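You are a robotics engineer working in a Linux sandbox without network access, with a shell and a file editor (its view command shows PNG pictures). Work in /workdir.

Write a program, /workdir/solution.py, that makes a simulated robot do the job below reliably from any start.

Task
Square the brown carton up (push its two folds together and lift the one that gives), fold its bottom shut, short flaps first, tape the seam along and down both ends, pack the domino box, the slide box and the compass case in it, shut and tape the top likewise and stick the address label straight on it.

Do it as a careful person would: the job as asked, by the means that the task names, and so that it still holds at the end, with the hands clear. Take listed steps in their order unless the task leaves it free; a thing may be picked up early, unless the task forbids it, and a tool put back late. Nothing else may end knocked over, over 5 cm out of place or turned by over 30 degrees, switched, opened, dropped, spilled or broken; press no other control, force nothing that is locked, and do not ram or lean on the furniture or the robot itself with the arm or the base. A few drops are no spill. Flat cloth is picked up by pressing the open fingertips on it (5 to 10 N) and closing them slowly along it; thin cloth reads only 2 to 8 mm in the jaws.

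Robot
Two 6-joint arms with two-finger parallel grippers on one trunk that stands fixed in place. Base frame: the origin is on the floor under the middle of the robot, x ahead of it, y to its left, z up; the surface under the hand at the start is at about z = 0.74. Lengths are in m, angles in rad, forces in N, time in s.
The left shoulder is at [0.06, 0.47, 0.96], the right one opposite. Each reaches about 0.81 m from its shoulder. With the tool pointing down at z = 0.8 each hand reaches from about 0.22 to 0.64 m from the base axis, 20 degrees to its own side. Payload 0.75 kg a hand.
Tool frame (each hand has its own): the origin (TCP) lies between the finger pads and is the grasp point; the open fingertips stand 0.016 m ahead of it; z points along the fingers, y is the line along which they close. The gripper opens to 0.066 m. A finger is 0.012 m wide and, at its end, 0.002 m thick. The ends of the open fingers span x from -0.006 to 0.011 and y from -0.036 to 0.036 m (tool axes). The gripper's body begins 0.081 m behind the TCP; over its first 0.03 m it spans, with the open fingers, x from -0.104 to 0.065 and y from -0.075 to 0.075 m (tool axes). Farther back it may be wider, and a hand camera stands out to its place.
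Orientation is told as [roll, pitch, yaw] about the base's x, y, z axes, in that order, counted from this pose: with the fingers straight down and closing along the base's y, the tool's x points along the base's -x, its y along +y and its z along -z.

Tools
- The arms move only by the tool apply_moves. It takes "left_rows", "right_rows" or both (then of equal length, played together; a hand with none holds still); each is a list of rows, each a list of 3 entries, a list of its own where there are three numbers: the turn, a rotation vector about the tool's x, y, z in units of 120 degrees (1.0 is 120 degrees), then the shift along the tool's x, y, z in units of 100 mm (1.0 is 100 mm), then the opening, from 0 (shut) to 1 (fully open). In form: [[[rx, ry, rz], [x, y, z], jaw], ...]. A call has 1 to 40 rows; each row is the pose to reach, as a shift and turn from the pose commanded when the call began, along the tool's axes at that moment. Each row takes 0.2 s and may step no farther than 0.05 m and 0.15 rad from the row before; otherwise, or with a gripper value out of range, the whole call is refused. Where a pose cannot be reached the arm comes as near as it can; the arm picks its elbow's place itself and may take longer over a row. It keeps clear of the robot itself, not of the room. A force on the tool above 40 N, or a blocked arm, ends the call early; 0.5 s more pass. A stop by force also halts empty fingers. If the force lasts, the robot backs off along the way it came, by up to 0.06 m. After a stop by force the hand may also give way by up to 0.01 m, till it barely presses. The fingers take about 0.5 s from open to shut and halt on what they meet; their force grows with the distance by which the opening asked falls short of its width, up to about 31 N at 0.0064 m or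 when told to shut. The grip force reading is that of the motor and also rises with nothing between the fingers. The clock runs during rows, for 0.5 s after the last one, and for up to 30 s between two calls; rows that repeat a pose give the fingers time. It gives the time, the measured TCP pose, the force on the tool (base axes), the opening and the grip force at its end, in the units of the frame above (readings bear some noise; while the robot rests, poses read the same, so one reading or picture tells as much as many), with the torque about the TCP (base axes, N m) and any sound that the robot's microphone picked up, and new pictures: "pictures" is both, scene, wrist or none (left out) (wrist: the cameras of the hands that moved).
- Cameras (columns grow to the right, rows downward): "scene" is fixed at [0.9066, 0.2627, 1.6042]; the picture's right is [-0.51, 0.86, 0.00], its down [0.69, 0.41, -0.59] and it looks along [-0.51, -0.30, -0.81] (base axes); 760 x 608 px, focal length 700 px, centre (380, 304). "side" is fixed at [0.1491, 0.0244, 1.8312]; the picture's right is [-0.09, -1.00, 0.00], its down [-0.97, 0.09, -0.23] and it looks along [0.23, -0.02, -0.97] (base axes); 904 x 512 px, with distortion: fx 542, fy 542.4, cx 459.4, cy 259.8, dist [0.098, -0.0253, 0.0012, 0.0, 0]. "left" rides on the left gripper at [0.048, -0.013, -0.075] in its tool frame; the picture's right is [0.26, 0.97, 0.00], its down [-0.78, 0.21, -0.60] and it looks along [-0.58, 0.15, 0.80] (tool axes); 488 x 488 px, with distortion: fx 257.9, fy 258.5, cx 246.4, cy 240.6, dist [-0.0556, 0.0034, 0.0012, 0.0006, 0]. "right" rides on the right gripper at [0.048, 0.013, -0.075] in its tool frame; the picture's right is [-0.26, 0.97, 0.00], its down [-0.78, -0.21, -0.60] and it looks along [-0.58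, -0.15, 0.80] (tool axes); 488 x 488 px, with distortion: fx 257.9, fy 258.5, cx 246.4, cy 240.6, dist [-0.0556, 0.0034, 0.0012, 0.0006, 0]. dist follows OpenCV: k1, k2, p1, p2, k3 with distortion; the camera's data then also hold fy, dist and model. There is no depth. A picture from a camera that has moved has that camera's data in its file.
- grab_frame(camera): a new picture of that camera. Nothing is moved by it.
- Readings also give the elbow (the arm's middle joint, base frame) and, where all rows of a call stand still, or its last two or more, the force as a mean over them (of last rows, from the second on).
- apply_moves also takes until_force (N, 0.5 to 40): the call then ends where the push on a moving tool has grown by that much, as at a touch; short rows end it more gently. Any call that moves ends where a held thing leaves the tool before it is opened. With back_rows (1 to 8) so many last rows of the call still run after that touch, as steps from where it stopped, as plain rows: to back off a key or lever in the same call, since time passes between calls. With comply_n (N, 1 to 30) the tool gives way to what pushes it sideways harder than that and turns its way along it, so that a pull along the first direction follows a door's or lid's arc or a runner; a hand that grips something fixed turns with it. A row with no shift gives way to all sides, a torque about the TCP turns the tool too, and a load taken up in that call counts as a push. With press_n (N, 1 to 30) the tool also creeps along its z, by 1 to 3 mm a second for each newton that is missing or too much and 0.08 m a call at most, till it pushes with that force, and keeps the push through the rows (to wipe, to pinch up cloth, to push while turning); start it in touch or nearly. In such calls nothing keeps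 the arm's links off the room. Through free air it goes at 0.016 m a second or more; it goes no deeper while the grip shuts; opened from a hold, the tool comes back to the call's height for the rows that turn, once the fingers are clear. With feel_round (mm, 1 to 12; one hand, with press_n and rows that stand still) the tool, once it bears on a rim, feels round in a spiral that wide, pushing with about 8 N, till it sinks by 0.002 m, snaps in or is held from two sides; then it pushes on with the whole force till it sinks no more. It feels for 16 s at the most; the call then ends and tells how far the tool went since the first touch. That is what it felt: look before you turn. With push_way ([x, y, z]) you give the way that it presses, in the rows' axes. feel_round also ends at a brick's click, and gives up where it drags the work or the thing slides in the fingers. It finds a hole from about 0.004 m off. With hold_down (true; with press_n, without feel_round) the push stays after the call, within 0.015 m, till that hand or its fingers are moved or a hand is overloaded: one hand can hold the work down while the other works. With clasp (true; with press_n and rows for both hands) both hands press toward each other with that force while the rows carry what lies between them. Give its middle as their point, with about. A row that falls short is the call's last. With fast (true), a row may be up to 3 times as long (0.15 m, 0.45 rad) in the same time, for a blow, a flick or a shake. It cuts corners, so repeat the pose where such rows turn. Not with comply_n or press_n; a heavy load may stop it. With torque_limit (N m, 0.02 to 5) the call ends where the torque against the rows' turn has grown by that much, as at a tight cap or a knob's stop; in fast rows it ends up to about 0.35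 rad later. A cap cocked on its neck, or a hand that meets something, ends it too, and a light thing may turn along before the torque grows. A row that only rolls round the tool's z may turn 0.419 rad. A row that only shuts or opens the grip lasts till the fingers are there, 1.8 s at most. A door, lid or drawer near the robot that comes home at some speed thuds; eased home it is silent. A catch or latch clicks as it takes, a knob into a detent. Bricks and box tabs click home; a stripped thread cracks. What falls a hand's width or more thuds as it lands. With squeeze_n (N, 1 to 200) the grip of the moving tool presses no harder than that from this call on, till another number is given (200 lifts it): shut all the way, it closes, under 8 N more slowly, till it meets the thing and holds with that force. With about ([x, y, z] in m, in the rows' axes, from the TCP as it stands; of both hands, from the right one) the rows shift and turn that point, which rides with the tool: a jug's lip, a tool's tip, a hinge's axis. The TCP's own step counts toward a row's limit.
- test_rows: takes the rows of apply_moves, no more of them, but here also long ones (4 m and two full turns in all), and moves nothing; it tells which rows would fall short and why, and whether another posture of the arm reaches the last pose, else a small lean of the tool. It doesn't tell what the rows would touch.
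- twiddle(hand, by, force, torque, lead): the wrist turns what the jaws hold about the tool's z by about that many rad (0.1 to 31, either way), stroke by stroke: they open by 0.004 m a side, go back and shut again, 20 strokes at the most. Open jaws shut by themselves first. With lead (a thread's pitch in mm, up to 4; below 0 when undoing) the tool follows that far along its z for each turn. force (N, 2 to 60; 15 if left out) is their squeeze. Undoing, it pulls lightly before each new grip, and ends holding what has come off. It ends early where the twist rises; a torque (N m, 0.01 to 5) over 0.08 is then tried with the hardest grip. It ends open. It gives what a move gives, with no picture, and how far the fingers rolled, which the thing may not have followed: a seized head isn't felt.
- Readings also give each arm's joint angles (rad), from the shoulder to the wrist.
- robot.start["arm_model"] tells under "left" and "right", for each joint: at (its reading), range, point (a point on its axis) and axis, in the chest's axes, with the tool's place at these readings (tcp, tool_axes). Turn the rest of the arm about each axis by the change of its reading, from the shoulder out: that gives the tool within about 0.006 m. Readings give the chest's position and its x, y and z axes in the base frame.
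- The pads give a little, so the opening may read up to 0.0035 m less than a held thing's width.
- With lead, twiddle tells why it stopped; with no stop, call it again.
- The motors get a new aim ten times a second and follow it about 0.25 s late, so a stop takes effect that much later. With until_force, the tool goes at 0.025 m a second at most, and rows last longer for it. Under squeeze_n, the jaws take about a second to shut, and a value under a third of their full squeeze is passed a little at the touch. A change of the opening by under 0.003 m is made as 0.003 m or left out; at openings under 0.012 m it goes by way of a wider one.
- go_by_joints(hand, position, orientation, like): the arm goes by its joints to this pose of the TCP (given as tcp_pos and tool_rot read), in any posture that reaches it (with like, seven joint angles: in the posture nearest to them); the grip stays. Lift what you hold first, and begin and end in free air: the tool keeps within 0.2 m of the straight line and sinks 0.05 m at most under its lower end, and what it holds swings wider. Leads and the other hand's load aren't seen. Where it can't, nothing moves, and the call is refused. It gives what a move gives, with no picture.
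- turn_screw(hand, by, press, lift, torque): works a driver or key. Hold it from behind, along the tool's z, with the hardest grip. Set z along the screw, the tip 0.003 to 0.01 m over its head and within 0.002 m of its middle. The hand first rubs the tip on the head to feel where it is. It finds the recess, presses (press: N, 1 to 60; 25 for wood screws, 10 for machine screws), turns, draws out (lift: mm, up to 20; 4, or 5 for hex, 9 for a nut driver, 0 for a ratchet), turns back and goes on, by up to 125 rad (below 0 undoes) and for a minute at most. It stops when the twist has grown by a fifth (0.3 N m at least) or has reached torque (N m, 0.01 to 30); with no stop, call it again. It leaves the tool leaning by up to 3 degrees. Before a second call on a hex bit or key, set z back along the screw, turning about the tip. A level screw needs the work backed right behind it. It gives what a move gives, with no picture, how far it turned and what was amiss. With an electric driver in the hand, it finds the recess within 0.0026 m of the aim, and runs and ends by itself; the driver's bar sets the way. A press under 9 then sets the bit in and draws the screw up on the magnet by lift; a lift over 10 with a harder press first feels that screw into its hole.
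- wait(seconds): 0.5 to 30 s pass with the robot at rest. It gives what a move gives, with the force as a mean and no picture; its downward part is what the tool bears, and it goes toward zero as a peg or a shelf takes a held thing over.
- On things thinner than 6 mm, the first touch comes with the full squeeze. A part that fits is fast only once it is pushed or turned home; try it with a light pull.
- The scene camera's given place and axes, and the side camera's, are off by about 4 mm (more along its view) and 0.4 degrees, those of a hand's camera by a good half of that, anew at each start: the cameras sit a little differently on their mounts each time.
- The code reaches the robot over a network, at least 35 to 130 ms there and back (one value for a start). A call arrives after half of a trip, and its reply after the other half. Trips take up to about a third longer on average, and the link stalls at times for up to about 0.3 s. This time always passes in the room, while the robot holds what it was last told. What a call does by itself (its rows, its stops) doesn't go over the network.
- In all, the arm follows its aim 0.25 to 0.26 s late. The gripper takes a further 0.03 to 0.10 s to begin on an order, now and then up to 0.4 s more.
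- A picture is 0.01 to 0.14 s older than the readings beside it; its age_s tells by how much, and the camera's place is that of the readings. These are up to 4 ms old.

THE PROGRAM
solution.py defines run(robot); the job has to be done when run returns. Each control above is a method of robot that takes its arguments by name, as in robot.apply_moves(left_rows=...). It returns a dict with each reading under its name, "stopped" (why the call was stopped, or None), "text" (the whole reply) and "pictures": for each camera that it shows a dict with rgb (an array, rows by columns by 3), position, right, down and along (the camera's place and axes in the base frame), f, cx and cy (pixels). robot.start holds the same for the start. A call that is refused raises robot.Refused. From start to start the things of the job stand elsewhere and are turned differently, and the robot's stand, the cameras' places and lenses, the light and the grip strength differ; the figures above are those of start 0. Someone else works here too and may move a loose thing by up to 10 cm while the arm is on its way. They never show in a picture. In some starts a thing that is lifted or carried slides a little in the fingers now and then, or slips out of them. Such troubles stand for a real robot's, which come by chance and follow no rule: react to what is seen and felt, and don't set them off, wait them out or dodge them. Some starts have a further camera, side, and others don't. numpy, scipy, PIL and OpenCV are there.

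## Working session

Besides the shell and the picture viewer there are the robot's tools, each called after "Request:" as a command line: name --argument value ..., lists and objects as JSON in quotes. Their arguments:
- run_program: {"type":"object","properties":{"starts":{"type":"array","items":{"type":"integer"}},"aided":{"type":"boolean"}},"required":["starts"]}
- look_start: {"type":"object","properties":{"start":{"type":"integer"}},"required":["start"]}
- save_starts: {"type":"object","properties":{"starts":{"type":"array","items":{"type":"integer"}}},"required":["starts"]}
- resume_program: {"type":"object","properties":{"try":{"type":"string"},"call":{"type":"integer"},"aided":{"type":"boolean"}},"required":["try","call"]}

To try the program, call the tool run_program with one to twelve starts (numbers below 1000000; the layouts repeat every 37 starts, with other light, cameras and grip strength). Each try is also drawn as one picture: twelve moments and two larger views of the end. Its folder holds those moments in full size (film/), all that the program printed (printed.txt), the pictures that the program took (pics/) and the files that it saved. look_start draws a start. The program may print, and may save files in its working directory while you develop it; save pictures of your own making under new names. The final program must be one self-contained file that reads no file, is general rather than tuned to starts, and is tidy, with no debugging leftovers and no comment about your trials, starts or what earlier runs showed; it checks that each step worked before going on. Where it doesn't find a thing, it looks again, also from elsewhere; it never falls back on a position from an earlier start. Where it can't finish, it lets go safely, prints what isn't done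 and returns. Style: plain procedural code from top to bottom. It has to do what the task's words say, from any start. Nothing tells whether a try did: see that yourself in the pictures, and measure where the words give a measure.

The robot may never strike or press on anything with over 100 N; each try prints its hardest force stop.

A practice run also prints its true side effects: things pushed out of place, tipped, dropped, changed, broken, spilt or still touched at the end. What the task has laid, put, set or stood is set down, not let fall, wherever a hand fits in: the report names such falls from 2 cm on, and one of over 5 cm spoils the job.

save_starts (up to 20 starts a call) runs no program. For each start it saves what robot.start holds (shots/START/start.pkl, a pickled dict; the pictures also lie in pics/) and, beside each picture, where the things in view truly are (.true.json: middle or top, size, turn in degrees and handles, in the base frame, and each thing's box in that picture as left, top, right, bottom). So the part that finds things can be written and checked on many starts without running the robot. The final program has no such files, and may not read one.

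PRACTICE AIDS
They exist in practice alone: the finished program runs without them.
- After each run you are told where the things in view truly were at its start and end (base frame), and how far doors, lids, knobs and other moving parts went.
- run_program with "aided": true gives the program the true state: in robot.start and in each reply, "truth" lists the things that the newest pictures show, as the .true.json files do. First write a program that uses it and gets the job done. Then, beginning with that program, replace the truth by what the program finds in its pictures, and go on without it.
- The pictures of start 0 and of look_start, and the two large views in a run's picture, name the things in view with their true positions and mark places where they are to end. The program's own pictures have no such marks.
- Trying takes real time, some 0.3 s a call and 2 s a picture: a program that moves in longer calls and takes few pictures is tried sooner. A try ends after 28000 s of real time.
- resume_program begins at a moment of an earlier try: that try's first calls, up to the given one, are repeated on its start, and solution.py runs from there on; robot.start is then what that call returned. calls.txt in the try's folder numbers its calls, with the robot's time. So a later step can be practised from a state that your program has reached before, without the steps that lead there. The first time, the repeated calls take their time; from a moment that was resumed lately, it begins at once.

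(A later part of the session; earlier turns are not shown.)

```bash
cd /workdir/dev; cat p3_plan.py p4_start.py p5_carton.py
```

```text
# ---------------------------------------------------------------- planning

FURNITURE = [(pose([0.7, 0, TABLE - 0.1]), np.array([0.6, 1.2, 0.1])),
             (pose([0, 0, 0.73]), np.array([0.175, 0.7, 0.1]))]


def obstacles(skip=()):
    """Poses and half sizes of the blocks that the arms keep off."""
    blocks = [] if 'table' in skip else list(FURNITURE)
    for name, (poses, halves) in S['things'].items():
        if name not in skip:
            blocks += zip(poses, halves)
    return np.array([T for T, _ in blocks]), np.array([half for _, half in blocks])


def distances(centres, radii, blocks):
    poses, halves = blocks
    d = np.abs(np.einsum('nbi,bij->nbj', centres[:, None] - poses[:, :3, 3], poses[:, :3, :3])) - halves
    return np.linalg.norm(np.maximum(d, 0), axis=2) + np.minimum(d.max(2), 0) - radii[:, None]


def loaded_balls(hand, q, jaw=None):
    centres, radii = arm_balls(hand, q, 0.066 * (S['jaw'][hand] if jaw is None else jaw))
    if hand in S['load']:
        load = S['load'][hand]
        return np.vstack([centres, apply(fk(hand, q), load[:, :3])]), np.r_[radii, load[:, 3]]
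    return centres, radii


def clearance(hand, q, blocks, jaw=None, other=None, first=0):
    """Least distance of an arm, from its ball number `first` on, to the blocks and the other arm's balls."""
    centres, radii = loaded_balls(hand, q, jaw)
    least = distances(centres[first:], radii[first:], blocks).min()
    if other is not None:
        least = min(least, np.min(cdist(centres, other[0]) - radii[:, None] - other[1]) - 0.005)
    return least


def other_arm(hand):
    other = HANDS[hand == 'left']
    return loaded_balls(other, S['aim'][other])


def travel(hand, goal, jaw=None, room=0.02, skip=()):
    """Bring an arm to a posture on a way that is clear of everything known."""
    start, blocks, other = S['aim'][hand], obstacles(skip), other_arm(hand)
    wide = max(S['jaw'][hand], jaw or 0)
    nodes = [start, goal]
    ends = [clearance(hand, q, blocks, wide, other) for q in nodes]
    for q in (start, goal):
        T = fk(hand, q)
        for way in (Z, -T[:3, 2], unit(Z - X), unit(Z - SIGN[hand] * Y)):
            nodes += [nearest(hand, shifted(T, d * way), q) for d in (0.04, 0.09, 0.16)]
    rng = np.random.default_rng(0)
    for t in rng.random(40):
        nodes.append(np.r_[rng.uniform([-0.2, -0.7, 0.7], [1.1, 0.3, 1.9]), (start + t * (goal - start))[3:]])
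    nodes = np.array(nodes[:2] + [q for q in nodes[2:] if q is not None and clearance(hand, q, blocks, wide, other) > room])

    def free(a, b):
        count = int(np.max(np.abs(b - a) * [40, 40, 35, 15, 18, 10])) + 2
        for t in np.linspace(0, 1, count + 1)[1:-1]:
            q = a + t * (b - a)
            need = min(room, *(end - 0.002 + 0.05 * np.abs(q - node).max() for end, node in zip(ends, nodes)))
            if clearance(hand, q, blocks, wide, other) < need:
                return False
        return True

    cost, checked = cdist(*[nodes * [2, 2, 2, 1, 1, 0.5]] * 2) + 0.1, set()
    while True:
        lengths, before = dijkstra(cost, indices=0, return_predecessors=True)
        if np.isinf(lengths[1]):
            raise Failed('no clear way for the %s arm' % hand)
        way = [1]
        while way[0] != 0:
            way.insert(0, before[way[0]])
        for leg in zip(way, way[1:]):
            if leg not in checked and not free(*nodes[list(leg)]):
                cost[leg] = 0
                break
            checked.add(leg)
        else:
            break
    if not swing({hand: list(nodes[way[1:]])}, None if jaw is None else {hand: jaw}):
        raise Failed('the %s arm was stopped on its way' % hand)
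    if np.abs(joints(hand) - goal).max() > 0.3:
        log('POSTURE', joints(hand), goal)  # DEV
        resync(hand, goal)


def park(*hands):
    for hand in hands or HANDS:
        travel(hand, np.array([0.15, -0.35, 1.65, 0, 1.6, 0.15]), None if hand in S['load'] else 1)


def camera_on(hand, eye, target, up):
    """Tool pose that lets the hand's camera look from eye at target, seen above the fingers."""
    camera = pose(eye, frame(np.asarray(target) - eye, -np.asarray(up, float)) @ rot(X, -14))
    return camera @ inv(S['mount'][hand])


def settle(within=0.0015, tries=3, **goals):
    """Correct the commands until the hands truly are at these poses."""
    for _ in range(tries):
        errors = {hand: T[:3, 3] - tool(hand)[:3, 3] for hand, T in goals.items()}
        fixes = {hand: shifted(aimed(hand), np.clip(e, -0.01, 0.01)) for hand, e in errors.items() if np.abs(e).max() > within}
        if not fixes:
            break
        move(**fixes)


def rate(hand, poses, blocks, jaw, other=None, first=0):
    """The best joint path through the poses, with a mark for its room to the joints' ends and to the blocks."""
    best = (-np.inf, None)
    poses = poses[:1] + subdivide({hand: poses}, 0.08, 0.3)[hand]
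    for start in postures(hand, poses[0]):
        path = follow(hand, poses, start)
        if path is not None:
            joint_room = min(0.4, *(min(margin(q), abs(q[4]) - 0.1) for q in path))
            room = min(0.4, *(20 * clearance(hand, q, blocks, jaw, other, first) for q in path))
            effort = 0.02 * np.abs(path[0] - S['aim'][hand]).max() + 0.15 * (start[4] < 0)
            best = max(best, (min(joint_room, room) + 0.1 * (joint_room + room) - effort, path), key=lambda b: b[0])
    return best


def choose(hand, paths, blocks, jaw, other=None, first=0):
    """The best of some paths: its mark, its joint path and the path itself."""
    options = [(*rate(hand, path, blocks, jaw, other, first), path) for path in paths]
    return max(options, key=lambda option: option[0], default=(-np.inf, None, None))


def enter(hand, paths, blocks, jaw, room=0.01, first=0):
    """Choose a path and travel to its start."""
    mark, q, path = choose(hand, paths, blocks, jaw, other_arm(hand), first)
    log('  enter', hand, sys._getframe(1).f_code.co_qualname.split('.')[0], round(mark, 2), [p is path for p in paths + [None]].index(True))  # DEV
    check(q is not None, 'the %s arm does not reach' % hand)
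    travel(hand, q[0], jaw, room)
    return path


def watch(target, hands=HANDS, distance=0.36):
    """Bring the hands' cameras to where they see the target from their own sides."""
    for hand in hands:
        blocks, other, options = obstacles(), other_arm(hand), []
        for side in (55, 75, 95):
            for height in (35, 50):
                way = rot(Z, SIGN[hand] * side) @ rot(Y, height) @ -X
                for up in (-Z, unit(-Z - X), -X):
                    T = camera_on(hand, target + distance * way, target, up)
                    options.append(rate(hand, [T], blocks, 1, other))
        travel(hand, max(options, key=lambda o: o[0])[1][0], 1)


# ----------------------------------------------------------- getting ready

def begin(robot):
    LINK.update(robot=robot, last=robot.start)
    for name, picture in robot.start['pictures'].items():
        if name not in LINK.get('without', ()):  # DEV
            S['cal'][name] = np.zeros(18 if name in HANDS else 6)
    for hand in HANDS:
        S['mount'][hand] = view(hand, robot.start['pictures'][hand])['told']
        S['jaw'][hand] = 1.0
        resync(hand)
    S['things']['board'] = ([pose([0.74, 0, 0.84], rot(Y, 30))], [np.array([0.07, 0.4, 0.2])])
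    S['things']['unknown'] = ([pose([0.5, 0, TABLE])], [np.array([0.3, 0.7, 0.08])])


def survey_postures(hand, target, count):
    """Postures that show the target to the hand's camera and differ as much as can be."""
    rng, blocks, other, found = np.random.default_rng(1), obstacles(), other_arm(hand), []
    for _ in range(20000):
        eye = target + rng.uniform([-0.2, -0.22, 0.17], [0.12, 0.22, 0.36])
        T = camera_on(hand, eye, target + rng.uniform(-0.05, 0.05, 3) * [1, 1, 0], rng.normal(size=3))
        found += [q for q in postures(hand, T) if margin(q) > 0.2 and q[4] > 0.35 and abs(q[3]) < 1.7
                  and clearance(hand, q, blocks, 1, other) > 0.025]
        if len(found) >= 150:
            break
    check(len(found) > count, 'the %s camera can not be brought to the carton' % hand)
    spaced = np.array(found) / np.std(found, 0)
    chosen = [0]
    while len(chosen) < count:
        chosen.append(cdist(spaced, spaced[chosen]).min(1).argmax())
    return sorted((found[k] for k in chosen), key=lambda q: q[5] + q[3])


def sight_flat_carton():
    """The fixed cameras' pictures of the flat carton, its place, and points on its face."""
    fixed = look(*fixed_cameras())
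    *place, match = find_flat_carton(fixed)
    if match < 0.3:
        watch(np.array([0.42, 0, TABLE]), distance=0.42)
        *place, match = find_flat_carton(fixed + look(*HANDS))
        park()
    log('flat', np.array(place), match)  # DEV
    check(match > 0.15, 'the flat carton is not to be seen')
    face = apply(planar(*place), lattice((-0.14, 0.14), (-0.08, 0.08), 0.008))
    for v in fixed:
        balance([v], face, CARD_COLOUR)
    return fixed, np.array(place), face


def learn_arms():
    """Find the flat carton and calibrate both arms and all cameras on it."""
    park()
    fixed, place, _ = sight_flat_carton()
    groups, places, todo = [fixed], [place], list(HANDS)
    while todo:
        own = []
        for q in survey_postures(todo[0], np.r_[places[-1][:2], TABLE], 11):
            travel(todo[0], q)
            own += look(todo[0])
        park(todo[0])
        fixed, place, face = sight_flat_carton()
        if np.all(np.abs(place - places[-1]) < [0.009, 0.009, 0.04]):
            balance(own, face, CARD_COLOUR)
            groups[-1] += own
            todo.pop(0)
        else:
            check(len(groups) < 4, 'the carton does not stay in place')
            groups.append(fixed)
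            places.append(place)
    places, spread, counts = calibrate(groups, places, [40, 30, 20, 10, 5, 3, 3])
    log(places, ' '.join('%d/%d' % tuple(c) for c in counts), *[np.r_[np.degrees(S['cal'][h][:6]), S['cal'][h][6:9] * 1000].round(1) for h in HANDS], sep='\n')  # DEV
    check(counts[:, 0].sum() > 0.5 * counts[:, 1].sum(), 'the cameras do not agree about the carton')
    note_carton(lying(*places[-1], FLAT[0]), FLAT)
    note_offset(places[-1])  # DEV


def map_table(views):
    """Outline of the part of the table that is seen, as the planes of its sides."""
    cell, middle = 0.01, np.array([0.45, 0.0])
    seen = sum(level_map(v, colour_votes(v, is_table), middle, 0.7, TABLE, cell) for v in views) > 0.5
    seen[:, :int((0.2 - middle[0] + 0.7) / cell)] = False
    cells = np.argwhere(cv2.morphologyEx(seen.astype(np.uint8), cv2.MORPH_OPEN, np.ones((4, 4))))[:, ::-1] * cell - 0.7 + middle
    feet = np.vstack([block_corners(*S['things'][name]).reshape(-1, 3)[:, :2] for name in KINDS])
    within = np.all((cells > feet.min(0) - 0.15) & (cells < feet.max(0) + 0.15), 1)
    S['table'] = ConvexHull(np.vstack([cells[within], feet])).equations


def find_things():
    views = look(*fixed_cameras(), *HANDS)
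    for name in KINDS:
        side = -1 if name in ('tape gun', 'compass case') else 1
        find_thing(name, views, [(np.array([0.42, s * 0.3]), 0.28) for s in (side, -side)])
    del S['things']['unknown']
    map_table(views)
    keep('things', pack_views(views))  # DEV


def find_thing(name, views, regions):
    """Look for a thing in these regions (middle, reach); failing that, again from elsewhere."""
    for attempt in range(3):
        for middle, reach in regions:
            T = fit_thing(name, views, middle, reach)
            if T is not None:
                if name in BOXES and name in S['place'] and T[:3, 0] @ S['place'][name][:3, 0] < 0:
                    T = T @ pose(R=rot(Z, 180))
                note_thing(name, T)
                return T
        check(attempt < 2, 'the %s is not to be seen' % name)
        middle = regions[0][0]
        hand = hand_for(middle)
        park(hand) if attempt else watch(np.r_[middle, TABLE], [hand], 0.3)
        views, regions = look(*fixed_cameras(), hand), [(middle, reach + 0.08) for middle, reach in regions]


def hand_for(point):
    return HANDS[int(point[1] < 0)]


def glance():
    """Note things that have been moved."""
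    views = look(*fixed_cameras())
    for name, T in list(S['place'].items()):
        seen = fit_thing(name, views, T[:2, 3], 0.13)
        if seen is not None and gap(seen, T)[0] > 0.012:
            note_thing(name, seen)


def approach(hand, name, plan, jaw):
    """Go to the start of a planned path to a thing and look at it; plan anew where it has been moved."""
    for _ in range(4):
        before = S['place'][name]
        mark, q, path = plan(before)
        check(mark > 0, 'the %s hand has no room to take the %s' % (hand, name))
        travel(hand, q[0], jaw, 0.012)
        views = look(*fixed_cameras(), hand)
        now = find_thing(name, views, [(before[:2, 3], 0.13)])
        distance, angle = gap(before, now)
        if distance < 0.012 and angle < 0.12:
            close = sharpen(name, views[-1:], now, 0.005 * (name == 'label'))
            note_thing(name, now if close is None else close)
            return [S['place'][name] @ inv(before) @ T for T in path]
    raise Failed('the %s does not stay in place' % name)


# ------------------------------------------------------ finding the carton

def note_carton(T, shape=None):
    S['carton'] = T
    if shape is not None:
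        S['shape'] = np.array(shape, float)
    S['things']['carton'] = (plates(T, S['shape']), PLATES)


def on_table(T, lift=0.0, shape=None):
    lowest = block_corners(plates(T, S['shape'] if shape is None else shape), PLATES)[..., 2].min()
    return shifted(T, (TABLE + lift - lowest) * Z)


def fit_carton(views, T, shape, doubt, reach=0.0):
    """Fit the carton's pose, and its shape within the doubt (degrees) about each angle; with a reach, search for it first."""
    lower, upper = (slice(5, 9), slice(1, 5))[::1 if T[2, 2] > 0 else -1]
    doubt = np.array(doubt, float)
    if abs(T[2, 2]) > 0.9:
        doubt[lower] = 0.5 * (shape[lower] < 1)
        doubt[upper][1::2] *= shape[upper][::2].max() < 1.4
    if reach:
        solids = block_corners(plates(T, shape), PLATES) - np.r_[T[:2, 3], TABLE]
        layers = [(v, colour_votes(v, is_card), solids) for v in views if v['name'] not in HANDS]
        x, y, yaw, _ = search(layers, T[:2, 3], reach, np.radians(np.arange(-44, 45, 4)), 0.005)
        T = pose([x, y, T[2, 3]], turn(yaw * Z) @ T[:3, :3])

    def placed(x):
        return pose(T[:3, 3] + x[:3], turn(x[3:6]) @ T[:3, :3])

    sigma = np.r_[0.01, 0.01, 0.0015, 0.008, 0.008, 0.06, np.radians(doubt)]
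    x, spread, counts = refine(views, lambda x: plates(placed(x), x[6:]), carton_outline, np.r_[np.zeros(6), shape], sigma,
                               [16, 12, 8, 5, 3, 3])
    report_carton(views, placed(x), x[6:], spread, counts)  # DEV
    return counts[:, 0].sum() / (counts[:, 1].sum() + 20), placed(x), x[6:]


def flap_support(v, votes, poses, flap):
    """How well a picture bears a flap out: by its edges, and by card where it is and nothing else would be."""
    T, eye = poses[flap], v['T'][:3, 3]
    body, *edges, colour = carton_outline(poses, v, 4)
    own = (body == flap) & (np.abs(edges[0][:, 1] + np.sign(7.5 - flap) * FLAP / 2) > 0.015)
    local, outward, along = (a[own] @ T[:3, :3].T for a in edges)
    pixels, _, found, shown = find_edges(v, local + T[:3, 3], outward, along, colour, 4)
    miss = np.linalg.norm(pixels - project(v, local + T[:3, 3]), axis=1)
    face = apply(T, lattice((-1, 1), (-1, 1), 0, 10) * (PLATES[flap] - 0.005))
    others, pixels = hits(eye, face, np.delete(poses, flap, 0), np.delete(PLATES, flap, 0)).min(1), project(v, face)
    card = sample(votes, pixels) * inside(v, pixels) * (others > 1)
    area = np.where(np.isinf(others), card, np.minimum(card, 0)).sum() * abs(unit(eye - T[:3, 3]) @ T[:3, 2])
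    return np.sum(found * np.exp(-(miss / 3) ** 2)) - 0.3 * shown.sum() + area


def read_flaps(views):
    """Try all angles for each upper flap, and note those that the pictures bear out best."""
    votes = [colour_votes(v, is_card) for v in views]
    for flap in upper_flaps():
        angles, scores = np.r_[np.degrees(S['shape'][flap - 3]), -20:100:4], []
        for angle in angles:
            poses = plates(S['carton'], np.where(np.arange(9) == flap - 3, np.radians(angle), S['shape']))
            scores.append(sum(flap_support(v, seen, poses, flap) for v, seen in zip(views, votes)))
        log('   flap', flap, *['%d:%.0f' % (angles[k], scores[k]) for k in [0, *np.argsort(scores)[:-4:-1]]])  # DEV
        if max(scores) > scores[0] + 6:
            set_flaps([flap], [angles[np.argmax(scores)]])


def see_carton(doubt=(2,) + (4,) * 8, guesses=(), flaps=False):
    """Look at the carton from where the hands are and note how it is. Gives the share of its edges that were found."""
    views = look(*fixed_cameras(), *HANDS)
    best = fit_carton(views, S['carton'], S['shape'], doubt)
    for T, shape in [(S['carton'], S['shape']), *guesses]:
        if best[0] < (0.7 if guesses else 0.55):
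            best = max(best, fit_carton(views, T, shape, doubt, 0.13), key=lambda fit: fit[0])
    keep('fit', pack_views(views))  # DEV
    if flaps and best[0] > 0.25:
        note_carton(*best[1:])
        read_flaps(views)
        best = fit_carton(views, S['carton'], S['shape'], doubt)
    if best[0] > 0.4:
        note_carton(*best[1:])
    return best[0]


def find_carton(doubt=(6,) + (6,) * 8, guesses=(), flaps=False):
    """Stand back and look at the carton from both sides."""
    for distance in (0.36, 0.45):
        watch(S['carton'][:3, 3], distance=distance)
        if see_carton(doubt, guesses, flaps) > 0.4:
            return
    raise Failed('the carton is not as it should be')


def meet_carton(prepare, doubt=(2,) + (4,) * 8):
    """Let the hands go to the carton and look at it; begin anew where it has been moved. Gives the hands' paths."""
    for _ in range(4):
        before = S['carton']
        paths = prepare()
        if see_carton(doubt) < 0.3:
            find_carton()
            continue
        distance, angle = gap(before, S['carton'])
        if distance < 0.012 and angle < 0.08:
            change = S['carton'] @ inv(before)
            change = planar(*(S['carton'] - planar(0, 0, yaw_of(change)) @ before)[:2, 3], yaw_of(change), 0)
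            return [[change @ T for T in path] for path in paths]
    raise Failed('the carton does not stay in place')


def deck():
    """Frame on the middle of the carton's upper opening: x across it away from the robot, y along it to the left."""
    T = S['carton']
    return pose(T[:3, 3] + (HEIGHT / 2 + CARD / 2) * Z, frame(Z, T[:3, 0] * np.sign(T[:3, 0] @ [-0.5, 1, 0])))


def upper_flaps():
    """Plate numbers of the upper flaps: near, far, right and left."""
    normals = plates(S['carton'], S['shape'])[:4, :3, 2] @ deck()[:3, :2]
    return (4 if S['carton'][2, 2] > 0 else 8) + np.c_[normals.argmin(0), normals.argmax(0)].ravel()


def set_flaps(flaps, angles):
    shape = S['shape'].copy()
    shape[np.array(flaps) - 3] = np.radians(angles)
    note_carton(S['carton'], shape)


def around(*touched):
    """The obstacles without these plates of the carton."""
    poses, halves = obstacles(['carton'])
    return tuple(np.concatenate([a, np.delete(b, touched, 0)]) for a, b in zip((poses, halves), S['things']['carton']))
```

```bash
cd /workdir/dev; cat p6_room.py p9_job.py dev_rt.py build.py
```

```text
# ------------------------------------------------------------- making room

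SITE, STAND = np.array([0.362, -0.015]), np.array([0.35, -0.025])
ALONG, TURNED = np.radians(90), np.radians(157)
FOLD = (LENGTH + BREADTH) / 2
GUN_GRASP = pose([-0.058, -0.017, -0.008], DOWN @ rot(Z, 180))
# Where each box goes in the carton: across it, along it, the height of its foot and its tilt in degrees.
STOWAGE = {'domino box': (0.003, -0.033, 0.762, -8), 'slide box': (0.015, 0.033, 0.762, 8), 'compass case': (0.02, 0, 0.788, 0)}


def gun_grasps(gun):
    """Ways to the gun's handle, and on along the arc on which it swings down against the hand."""
    paths = []
    for yaw in (0, -5, 5, -10, 10):
        T = gun @ pose(GUN_GRASP[:3, 3], rot(Z, yaw) @ GUN_GRASP[:3, :3])
        arc = [shifted(T, 0.2 * np.sin(a) * Z + 0.2 * (1 - np.cos(a)) * T[:3, 0]) for a in np.radians([0, 15, 30, 45, 58])]
        paths.append([shifted(T, 0.08 * Z)] + arc)
    return paths


def plan_gun(gun, count=6):
    blocks = obstacles(['tape gun', 'table'])
    options = [choose('right', [path[:count]], blocks, 0.8) for path in gun_grasps(gun)]
    return max(options, key=lambda option: min(option[0], 0.1))


def box_grasp(name, along, lean):
    """Tool pose in a box's frame, with the fingers down its long sides."""
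    return tip([along, 0, BOXES[name][0][2] - 0.014], rot(Y, -lean) @ DOWN)


def plan_packing(name, T):
    options = [(plan_box(name, T, [box_grasp(name, 0.043 - STOWAGE[name][0], lean)]), lean) for lean in (28, 22, 34)]
    return max(options, key=lambda option: min(option[0][0], 0.15))[0]


def plan_box(name, T, grasps):
    blocks = obstacles([name])
    paths = [[shifted(T @ pose(R=rot(Z, half)) @ G, d * Z) for d in (0.06, 0)] for G in grasps for half in (0, 180)]
    return choose(hand_for(T[:3, 3]), paths, blocks, 1)


def handy(name, T):
    """Whether a thing can be taken from this place while the carton stands at its site."""
    if name == 'tape gun':
        S['things']['site'] = ([planar(*SITE, TURNED)], [np.array([0.12, 0.085, 0.2])])
        mark = plan_gun(T)[0]
    else:
        S['things']['site'] = ([planar(*SITE, ALONG)], [np.array([0.125, 0.09, 0.18])])
        mark = plan_packing(name, T)[0]
    del S['things']['site']
    return mark > 0.06


def balls_over(T, half, radius):
    """Balls that cover the footprint of a block."""
    spans = [np.linspace(-h, h, int(h / radius) + 2) for h in half[:2]]
    points = apply(T, np.stack(np.meshgrid(*spans, [0]), -1).reshape(-1, 3))
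    return np.c_[points[:, :2], np.full((len(points), 2), [TABLE + 0.015, radius])]


def thing_balls(name, T, radius):
    return np.vstack([balls_over(T @ P, half, radius) for P, half in KINDS[name][2]])


def room_of(name, T, zone):
    """Distance of a thing in some pose from a zone that is given as balls."""
    blocks = np.array([T @ P for P, _ in KINDS[name][2]]), np.array([half for _, half in KINDS[name][2]])
    return distances(zone[:, :3], zone[:, 3], blocks).min()


def site_zone():
    return np.vstack([[*SITE, TABLE + 0.025, 0.156], balls_over(planar(*STAND, ALONG), [0.13, 0.078], 0.012)])


def free_place(name, zone, ignore=()):
    """The nearest pose on the table for a thing, outside the zone and clear of the other things."""
    now = S['place'][name]
    others = [thing_balls(n, T, 0.008 if name == 'tape gun' else 0.02) for n, T in S['place'].items() if n not in (name, *ignore)]
    zone = np.vstack([zone, *others])
    places = [(x, y) for x in np.arange(0.27, 0.6, 0.015) for y in np.arange(0.12, 0.6, 0.015) * np.sign(now[1, 3])]
    for x, y in sorted(places, key=lambda p: np.hypot(*(p - now[:2, 3]))):
        for yaw in (0,) if name == 'tape gun' else (0, 0.5, -0.5, 1, -1, 1.5):
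            T = planar(x, y, yaw_of(now) + yaw, now[2, 3])
            foot = thing_balls(name, T, 0.05)[:, :2]
            if np.max(foot @ S['table'][:, :2].T + S['table'][:, 2]) < 0 and room_of(name, T, zone) > 0.006 and handy(name, T):
                return T
    raise Failed('there is no free place for the %s' % name)


def take_box(name, plan):
    """Grasp a box and lift it; gives the hand and its grasp."""
    for _ in range(4):
        hand, half = hand_for(S['place'][name][:3, 3]), BOXES[name][0]
        above, T = approach(hand, name, plan, 1)
        for goal, step in ((shifted(T, 0.022 * Z), 0.015), (T, 0.008)):
            move(**{hand: goal}, step=step)
            settle(**{hand: goal}, tries=2)
        grip(**{hand: 0}, rest=5)
        if holds(hand, 2 * half[1]) and move(**{hand: above}, step=0.012) and holds(hand, 2 * half[1]):
            G = inv(S['place'].pop(name)) @ T
            del S['things'][name]
            S['load'][hand] = np.c_[apply(inv(G), np.outer(np.linspace(-1, 1, 5), X * (half[0] - 0.02))), [0.033] * 5]
            return hand, G
        grip(**{hand: 1})
        move(**{hand: above})
    raise Failed('the %s can not be grasped' % name)


def holds(hand, size):
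    return abs(width(hand) - size + 0.0015) < 0.007


def shift_box(name, goal):
    hand, half = hand_for(goal[:3, 3]), BOXES[name][0]
    grasps = [box_grasp(name, along * (half[0] - 0.018), lean) for along in (0, 1, -1) for lean in (0, 20, 40, -20)]

    def plan(T):
        options = [(plan_box(name, T, [G]), plan_box(name, goal, [G])[0], G) for G in grasps]
        return max(options, key=lambda o: min(o[0][0], o[1], 0.25) - abs(o[2][0, 3]))[0]

    hand, G = take_box(name, plan)
    paths = [[shifted(goal @ pose(R=rot(Z, a)) @ G, d * Z) for d in (0.06, 0.001)] for a in (0, 180)]
    note_thing(name, goal)
    mark, q, (above, T) = choose(hand, paths, obstacles([name]), 0.85, first=-1)
    travel(hand, q[0], None, 0.012, [name])
    del S['load'][hand]
    move(**{hand: T}, step=0.01)
    settle(**{hand: T}, tries=1)
    grip(**{hand: 1})
    move(**{hand: above}, step=0.015)
    find_thing(name, look(*fixed_cameras(), hand), [(goal[:2, 3], 0.05), (goal[:2, 3], 0.3)])


def shift_gun(goal):
    """Slide the gun over the table by its handle."""
    above, T = approach('right', 'tape gun', lambda gun: plan_gun(gun, 2), 0.8)
    move(right=T, step=0.015)
    settle(right=T)
    grip(right=0, rest=5)
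    check(holds('right', 0.022), 'the tape gun can not be grasped')
    end = min((goal @ pose(GUN_GRASP[:3, 3], rot(Z, yaw) @ GUN_GRASP[:3, :3]) for yaw in range(-20, 21, 5)),
              key=lambda E: gap(E, goal @ GUN_GRASP)[1] + (10 if follow('right', [E]) is None else 0))
    move(right=end, step=0.01)
    grip(right=0.8)
    move(right=shifted(end, 0.08 * Z), step=0.02)
    find_thing('tape gun', look(*fixed_cameras(), 'right'), [(goal[:2, 3], 0.1)])


def flat_place():
    return planar(*S['carton'][:2, 3], yaw_of(S['carton']))


def flat_zone(start, goal):
    """Balls over all the room that sliding and squaring the flat carton takes."""
    balls = [balls_over(between(start, goal, t), [FOLD - 0.008, HEIGHT / 2 + FLAP - 0.008], 0.012) for t in (0.3, 0.65, 1)]
    balls.append(balls_over(goal @ pose([slide_of(goal) - BREADTH / 2, 0, 0]), [LENGTH / 2, HEIGHT / 2 + FLAP - 0.008], 0.012))
    for hand, T in zip(HANDS, at_folds(goal, 0.008, 0)):
        q = min(postures(hand, T), key=lambda q: -q[4])
        centres, radii = arm_balls(hand, q, 0.066 * (hand == 'right'))
        balls.append(np.c_[centres, radii + 0.002])
    return np.vstack(balls)


def choose_flat_site():
    """Where to square the carton with the least to be moved out of the way, and the zone to be clear."""
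    start, options = flat_place(), []
    for x, y, yaw in [(x, y, yaw) for x, yaw in ((0.458, -90), (0.47, -90), (0.455, -82), (0.44, -82)) for y in np.arange(-0.08, 0.1, 0.01)]:
        goal = planar(x, y, np.radians(yaw))
        zone = flat_zone(start, goal)
        rooms = {name: room_of(name, T, zone) for name, T in S['place'].items()}
        cost = sum({'label': 9, 'tape gun': 2}.get(name, 1) for name, room in rooms.items() if room < 0)
        cost += 300 * max(0, 0.008 - rooms['label']) + 5 * abs(y - 0.04) + 5 * abs(x - 0.458) + 0.02 * abs(yaw + 90)
        options.append((cost, goal, zone))
    return min(options, key=lambda option: option[0])[1:]


def clear_zone(zone, keep_off=np.zeros((0, 4))):
    """Move the boxes and the gun out of a zone, and to where they are easily taken."""
    def astray(name):
        return name in S['place'] and (room_of(name, S['place'][name], zone) < 0 or not handy(name, S['place'][name]))

    gun = S['place'].get('tape gun')
    goal = free_place('tape gun', np.vstack([zone, keep_off]), ['compass case']) if astray('tape gun') else None
    if goal is not None:
        zone = np.vstack([zone] + [thing_balls('tape gun', between(gun, goal, t), 0.012) for t in (0.5, 1)])
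    for name in ('compass case', 'slide box', 'domino box'):
        if astray(name):
            shift_box(name, free_place(name, np.vstack([zone, keep_off])))
    if goal is not None:
        S.setdefault('home', gun)
        shift_gun(goal)


def make_room():
    S['flat site'], zone = choose_flat_site()
    log('site', S['flat site'][:2, 3], np.degrees(yaw_of(S['flat site'])))  # DEV
    clear_zone(np.vstack([zone, site_zone()]), balls_over(flat_place(), [FOLD, HEIGHT / 2 + FLAP], 0.012))


# ---------------------------------------------------- packing and labelling

def pack_box(name):
    across, along, foot, tilt = STOWAGE[name]
    hand, G = take_box(name, lambda T: plan_packing(name, T))

    def stowed():
        T = deck() @ pose([across, along, 0], rot(X, tilt))
        T[2, 3] = foot + BOXES[name][0][2]
        return T @ box_grasp(name, 0.043 - across, 28)

    def prepare():
        T = stowed()
        return [enter(hand, [[shifted(T, (0.95 - foot) * Z), T]], obstacles(['carton']), None, 0.015)]

    ((above, T),) = meet_carton(prepare, (1,) + (4,) * 8)
    settle(**{hand: above})
    keep('box', dict(pack_views(look(*fixed_cameras(), hand)), G=G, name=name, hand=hand, T=tool(hand)))  # DEV
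    unload(hand)
    for height in (0.08, 0.03, 0):
        move(**{hand: shifted(T, height * Z)}, step=0.012)
        settle(**{hand: shifted(T, height * Z)}, tries=1)
    peek(name)  # DEV
    grip(**{hand: 1})
    move(**{hand: above}, step=0.02)
    peek(name)  # DEV


def pack():
    for name in STOWAGE:
        glance()
        clear_zone(site_zone())
        park(HANDS[hand_for(S['place'][name][:3, 3]) == 'left'])
        pack_box(name)
    park()


def pinching(F, x, z, pitch, roll):
    """Tool pose that holds the label by its front end; F has its x along the label."""
    return F @ tip([x, 0, z], frame(rot(Y, pitch) @ X, roll * Z))


def see_label(roll):
    """Where the fingers hold the label (along, across, turn, droop), or None if it isn't between them."""
    T, views = tool('left'), look(*fixed_cameras(), 'left')

    def held(x):
        return (T @ inv(planar(*x[:3], 0) @ pinching(np.eye(4), 0, 0, -np.degrees(x[3]), roll)) @ pose(R=rot(Z, -90)))[None]

    grasp, _, counts = refine(views, held, silhouette(KINDS['label'][1][:1]), [-0.034, 0, 0, 0.1], [0.006, 0.006, 0.15, 0.1], [20, 12, 8, 5, 3])
    t = true_pose('label'); H = held(grasp)[0]  # DEV
    log('  LABEL', np.round(grasp * [1000, 1000, 57.3, 57.3], 1), ' '.join('%d/%d' % tuple(c) for c in counts), *([np.round(1000 * (H[:3, 3] - t['centre'] - off())), round(np.degrees(yaw_of(H)) - t['yaw'], 1)] if t else []))  # DEV
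    keep('label', pack_views(views))  # DEV
    return grasp if is_seen(counts) else None


def take_label():
    """Pinch the end of the label that stands out of the feeder and pull it off. Tells which way up the hand is."""
    def plan(T):
        F, blocks = T @ pose(R=rot(Z, 90)), obstacles(['label'])
        paths = [[pinching(F, x, z, 25, roll) for x, z in ((-0.08, 0), (-0.034, 0), (-0.05, 0.003), (-0.08, 0.01), (-0.12, 0.03), (-0.12, 0.08))]
                 for roll in (1, -1)]
        return choose('left', paths, blocks, 0.3)

    for _ in range(3):
        path = approach('left', 'label', plan, 0.3)
        roll = np.sign(path[0][2, 1])
        settle(left=path[0])
        move(left=path[1], step=0.006)
        settle(0.001, left=path[1])
        grip(left=0, rest=5)
        move(left=path[2:5], step=0.004)
        move(left=path[5], step=0.015)
        if see_label(roll) is not None:
            del S['place']['label']
            S['load']['left'] = np.array([[0.002, 0, z, 0.033] for z in (0.04, 0.065)])
            return roll
        grip(left=0.3)
    raise Failed('the label does not come off its feeder')


def stick_label():
    """Lay the label beside the seam and along it, far end first, and press it on."""
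    def spot():
        return deck() @ pose([0.038, 0, 0.002], rot(Z, -90))

    def laying(along=-0.034, across=0.0, turned=0.0, droop=0.0):
        reach = LABEL[1] - along
        arc = [pinching(spot() @ planar(LABEL[1] - reach * np.cos(a), across, turned, reach * np.sin(a)), 0, 0, pitch, roll)
               for a, pitch in zip(np.radians([43, 30, 20, 11]), (35, 33, 31, 30))]
        return [shifted(arc[0], 0.035 * Z), shifted(arc[0], 0.008 * Z)] + arc

    park('right')
    roll = take_label()
    mark('label')  # DEV
    meet_carton(lambda: [enter('left', [laying()], obstacles(['carton']), None)], (1,) + (1,) * 8)
    grasp = see_label(roll)
    check(grasp is not None, 'the label has slipped out of the hand')
    path = laying(*grasp)
    unload('left')
    move(left=path[:2], step=0.01)
    settle(0.001, left=path[1])
    move(left=path[2:], step=0.004)
    peek('label')  # DEV
    P = spot()
    dab = enter('right', [[P @ tip([0.036, 0, z], frame(rot(X, lean) @ -Z, roll * X)) for z in (0.03, 0)]
                          for lean in (20, 35) for roll in (1, -1)], obstacles(['carton']), 0)[1]
    move(right=dab, step=0.006)
    push(right=-6 * Z)
    grip(left=0.1)
    move(left=shifted(aimed('left'), 0.002 * Z - 0.02 * P[:3, 0]), step=0.003)
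    move(left=shifted(aimed('left'), 0.04 * Z - 0.03 * P[:3, 0]), step=0.006)
    park('left')
    for x, y in [(x, y) for x in (-0.011, -0.061) for y in (0, 0.022, -0.022)]:
        T = shifted(dab, P[:3, :3] @ [x, y, -0.001])
        move(right=[shifted(aimed('right'), 0.012 * Z), shifted(T, 0.012 * Z)], jaws={'right': 0.42}, forces={'right': np.zeros(3)}, step=0.012)
        move(right=T, forces={'right': -6 * Z}, rows=4)
    move(right=shifted(aimed('right'), 0.05 * Z), forces={'right': np.zeros(3)}, step=0.01)
    find_carton((1,) + (1,) * 8)
    peek('label')  # DEV


def tidy_up():
    """Put the tape gun back where it was at first."""
    if 'home' in S:
        home = S['home']
        zone = np.vstack([thing_balls('tape gun', between(S['place']['tape gun'], home, t), 0.012) for t in (0.5, 1)])
        shift = next(d for d in np.arange(0, 0.2, 0.01) if cdist([SITE + [0, d]], zone[:, :2]).min() > 0.165)
        if shift > 0:
            turn_carton(SITE + [0, shift], TURNED)
        shift_gun(home)
    park()


# ----------------------------------------------------------------- the job

STEPS = [('finding the carton', learn_arms), ('finding the other things', find_things), ('making room', make_room),
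         ('squaring the carton', square_up), ('standing it up', stand_up), ('folding its bottom', shut_flaps),
         ('turning it', turn_for_taping), ('taping its bottom', tape_seam), ('turning it over', turn_over), ('packing', pack),
         ('folding its top', shut_flaps), ('turning it again', turn_for_taping), ('taping its top', tape_seam),
         ('labelling', stick_label), ('putting the tape gun back', tidy_up)]

# ---- DEV runtime
import sys, pickle, base64, time, traceback
np.set_printoptions(precision=4, suppress=True, linewidth=220)
def log(*a, **k):
    with open('log.txt', 'a') as f: print(*a, file=f, **k)
def after_call(name, r):
    S['n'] = S.get('n', 0) + 1
    if name != 'grab_frame': LINK.pop('truth', None)
    if r.get('truth') is not None: LINK.setdefault('truth', {}).update({t['name']: t for t in r['truth']})
    if name == 'grab_frame': return
    s = '#%d t=%.0f' % (S['n'], r['time_s'])
    for h in HANDS:
        if h in S['aim'] and LINK.get('was' + h) is not S['aim'][h]:
            LINK['was' + h] = S['aim'][h]
            M, C = tool(h), aimed(h)
            LINK.setdefault('raw', []).append((h, joints(h), S['cmd'][h], r[h + '_wrist_force'], r[h + '_ft_torque'], S['aim'][h]))
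            s += ' | %s %s e%s r%s F%s w%.1f' % (h[0], np.round(M[:3, 3], 3), np.round((M[:3, 3] - C[:3, 3]) * 1000).astype(int), np.round(np.degrees(rotvec(M[:3, :3] @ C[:3, :3].T)), 1), np.round(r[h + '_wrist_force']).astype(int), r[h + '_width'] * 1000)
    if r['stopped']: s += ' STOP ' + str(r['stopped'])[:110]
    extra = [l for l in r['text'].split('\n') if not l.startswith(('stops so far', 'stopped in', 'left_', 'right_', 'chest', 'time_s', 'left joints', 'right joints'))]
    for l in extra:
        if l.startswith('heard'): LINK.setdefault('heard', []).append(l[7:])
    if LINK.get('quiet') == 2: extra = [l for l in extra if not l.startswith('heard')]
    if not LINK.get('quiet') or r['stopped'] or extra: log(' '.join(s.split()), *extra)
def mark(name):
    log('== MARK', name, S.get('n', 0))
    S['last'] = {k: v for k, v in LINK['last'].items() if k not in ('pictures', 'truth')}
    pickle.dump(S, open('mark_%s.pkl' % name, 'wb'))
def show(*names):
    T = LINK.get('truth', {})
    now = lambda n: '%.0f' % T['brown carton ' + n]['now'] if 'brown carton ' + n in T else '?'
    for n, t in T.items():
        if any(k in n for k in names) and 'now' not in t and 'centre' in t and n != 'brown carton': log('     T', n, t['centre'], 'yaw', t['yaw'], 'tilt', t['tilt'], t['foot_top_z'])
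    if 'carton' in names and T:
        t = T.get('brown carton')
        log('     C', *([t['centre'], 'yaw', t['yaw'], 'tilt', t['tilt']] if t else []), 'corner', now('left wall'), now('right wall'), *[e + ' ' + ','.join(now('%s %s flap' % (w, e)) for w in ('front', 'right', 'back', 'left')) for e in ('bottom', 'top')])
def peek(*names, cam='side'):
    v = look(cam); show('carton', *names); return v[0]
def keep(name, x):
    LINK['kept'] = LINK.get('kept', 0) + 1
    pickle.dump(x, open('keep_%03d_%s.pkl' % (S.get('n', 0), name), 'wb'))
def true_carton():
    """carton frame from the truth: front wall's middle, and flap pivots"""
    T = LINK.get('truth', {}); g = lambda n: T.get('brown carton ' + n)
    out = {}
    for k, n in enumerate(['front', 'right', 'back', 'left']):
        for e, (end, off) in enumerate((('bottom', 4), ('top', 8))):
            t = g('%s %s flap' % (n, end))
            if t: out[off + k] = (np.array(t['centre']), t['now'])
    return out
def report_carton(views, T, shape, spread, counts):
    P = plates(T, shape); tr = true_carton(); e = ''
    if tr:
        C = np.array([c for c, a in tr.values()]) + off()
        E = min((np.array([P[k - k % 4 + (k + r) % 4][:3, 3] for k in tr]) - C for r in (0, 2)), key=lambda E: np.abs(E).sum()) * 1000
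        e = 'err %s dev %s' % (np.round(E.mean(0)).astype(int), np.round(np.abs(E - E.mean(0)).max(0)).astype(int))
    log('  FIT', np.round(T[:3, 3], 3), 'yaw %.0f' % np.degrees(yaw_of(T)), ','.join('%.0f' % a for a in np.degrees(shape)), '%.2f' % (counts[:, 0].sum() / (counts[:, 1].sum() + 20)), ' '.join('%d/%d' % tuple(c) for c in counts), e)
def heard():
    h = LINK.pop('heard', []); return ','.join(h)
TRUE_NAME = {'tape gun': 'blue tape gun', 'label': 'address label'}
def report_thing(name, views, place, spread, counts):
    t = LINK.get('truth', {}).get(TRUE_NAME.get(name, name)); e = ''
    if t: e = 'err %s %.1f' % (np.round((place[:2] - t['centre'][:2] - off()[:2]) * 1000, 1), (np.degrees(place[2]) - t['yaw'] + 90) % 180 - 90 if name in BOXES else (np.degrees(place[2]) - t['yaw'] + 180) % 360 - 180)
    log('  THING %-12s' % name, np.round(place[:2], 3), '%.0f' % np.degrees(wrap(place[2])), e, 'spread', np.round(spread[:2] * 1000, 1), ' '.join('%d/%d' % tuple(c) for c in counts))
def off(): return S.get('off', np.zeros(3))
def note_offset(place):
    t = LINK.get('truth', {}).get('brown carton')
    if t:
        S['off'] = np.r_[apply(planar(*place), [-0.075, 0, 0])[:2] - t['centre'][:2], 0]; log('OFF', S['off'] * 1000, 'yaw', round(np.degrees(place[2]) - t['yaw'], 1))
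def pack_views(views): return dict(views=[{k: (x.astype(np.float16) if k == 'rgb' else x) for k, x in v.items() if k != 'soft'} for v in views], truth=LINK.get('truth'), S={k: x for k, x in S.items() if k != 'last'})
def true_pose(name):
    t = LINK.get('truth', {}).get(TRUE_NAME.get(name, name))
    return t
def report_held(name, hand, G, views, spread, counts):
    t = true_pose(name); e = ''; T = tool(hand) @ inv(G)
    if t:
        e = 'err(tool) %s' % np.round(tool(hand)[:3, :3].T @ (T[:3, 3] - t['centre'] - off()) * 1000, 1)
        if 'handles' in t:
            v = tool(hand)[:3, :3].T @ (np.array(t['centre']) - t['handles'][0]); e += ' true lam %.1f' % np.degrees(np.arctan2(v[2], v[0]))
    log('  HELD', name, np.round(G[:3, 3] * 1000, 1), 'lam %.1f' % np.degrees(np.arctan2(G[0, 2], abs(G[0, 0]))), e, 'spread', np.round(spread[[0, 2, 4]] * [1000, 1000, 57], 1), ' '.join('%d/%d' % tuple(c) for c in counts))
    keep('held', dict(pack_views(views), G=G, name=name, hand=hand, T=tool(hand)))
def report_gun(views, g, spread, counts):
    t = true_pose('tape gun'); T = tool('right') @ inv(gun_grip(g)); e = ''; D = inv(deck())
    if t:
        c, h = apply(inv(T), t['centre'] + off()), apply(inv(T), t['handles'][0] + off())
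        v = c - h; yaw = np.arctan2(v[1], v[0]) - np.arctan2(0.017, 0.093); pit = np.arctan2(-v[2], np.hypot(v[0], v[1]))
        e = 'true %s' % np.round(apply(D @ T @ pose(c, turn([0, 0, yaw]) @ turn([0, pit, 0])), ROLLER) * 1000).astype(int)
    x = (D @ T)[:3, 0]
    log('  GUN', np.round(g[:3] * 1000).astype(int), np.degrees(g[3:]).round(1), 'at', np.round(apply(D @ T, ROLLER) * 1000).astype(int), e, 'lean %.0f' % np.degrees(np.arctan2(-x[1], -x[2])),
        'F', np.round(D[:3, :3] @ LINK['last']['right_wrist_force']).astype(int), 'w%.1f' % (1000 * width('right')), ' '.join('%d/%d' % tuple(c) for c in counts), heard())
    keep('gun', dict(pack_views(views), g=g, T=tool('right')))
def dev_run(robot, first, last, resume=None, without=()):
    import zlib
    LINK.update(quiet=2, without=without)
    try:
        if resume:
            S.update(pickle.loads(zlib.decompress(base64.b64decode(resume)))); LINK.update(robot=robot, last=robot.start)
            if 'left_tcp_pos' not in robot.start: LINK['last'] = S['last']
        else: begin(robot)
        if 'experiment' in globals(): return experiment(robot)
        for k in range(first, last + 1):
            t0 = time.time(); STEPS[k][1](); h = heard()
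            log('STEP', k, STEPS[k][0], 'done t=%.0f' % LINK['last']['time_s'], 'real %.0f' % (time.time() - t0), h[:80]); mark(str(k + 1))
    except Exception as e:
        log('FAIL', traceback.format_exc()[-700:]); print('FAIL', repr(e)[:200])
        try: look(*fixed_cameras(), *HANDS); show('carton')
        except Exception: pass
def gun_truth(what):
    look('scene'); t = true_pose('tape gun'); T = tool('right') @ inv(gun_grip(S['grasp'])); D = inv(deck())
    c, h = apply(inv(T), t['centre'] + off()), apply(inv(T), t['handles'][0] + off())
    v = c - h; yaw = np.arctan2(v[1], v[0]) - np.arctan2(0.017, 0.093); pit = np.arctan2(-v[2], np.hypot(v[0], v[1]))
    W = D @ T @ pose(c, turn([0, 0, yaw]) @ turn([0, pit, 0]))
    log('  ', what, np.round(apply(W, ROLLER) * 1000).astype(int), 'tw %.1f p %.1f' % (np.degrees(yaw + S['grasp'][4]), np.degrees(pit)), 'tilt', t['tilt'], 'F', np.round(D[:3, :3] @ LINK['last']['right_wrist_force']).astype(int), 'w%.1f' % (1000 * width('right')), heard())
"""build.py LAST [RUN FIRST] [x=EXP.py] [noside]: solution.py from the parts; runs steps FIRST..LAST"""
import sys, glob, base64, pickle, zlib
d='/workdir/dev/'; a=sys.argv[1:]
exp=[x[2:] for x in a if x.startswith('x=')]; without=('side',) if 'noside' in a else (); a=[x for x in a if not x.startswith('x=') and x!='noside']
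src=''.join(open(f).read() for f in sorted(glob.glob(d+'p[0-9]*.py')))+open(d+'dev_rt.py').read()+''.join(open(d+x).read() for x in exp)
blob=None; first=0
if len(a)>1:
    run=(glob.glob('/workdir/runs/%s_*'%a[1]) or glob.glob('/workdir/runs/%s'%a[1].replace(':','_start')))[0]; first=int(a[2]) if a[2].isdigit() else 0
    raw=open(run+'/mark_%s.pkl'%a[2],'rb').read(); blob=base64.b64encode(zlib.compress(raw)).decode()
    print('resume',run.split('/')[-1],'call',pickle.loads(raw)['n'])
src+='\n\ndef run(robot):\n    dev_run(robot, %d, %s, %r, %r)\n'%(first,a[0],blob,without)
compile(src,'s','exec'); open('/workdir/solution.py','w').write(src)
```

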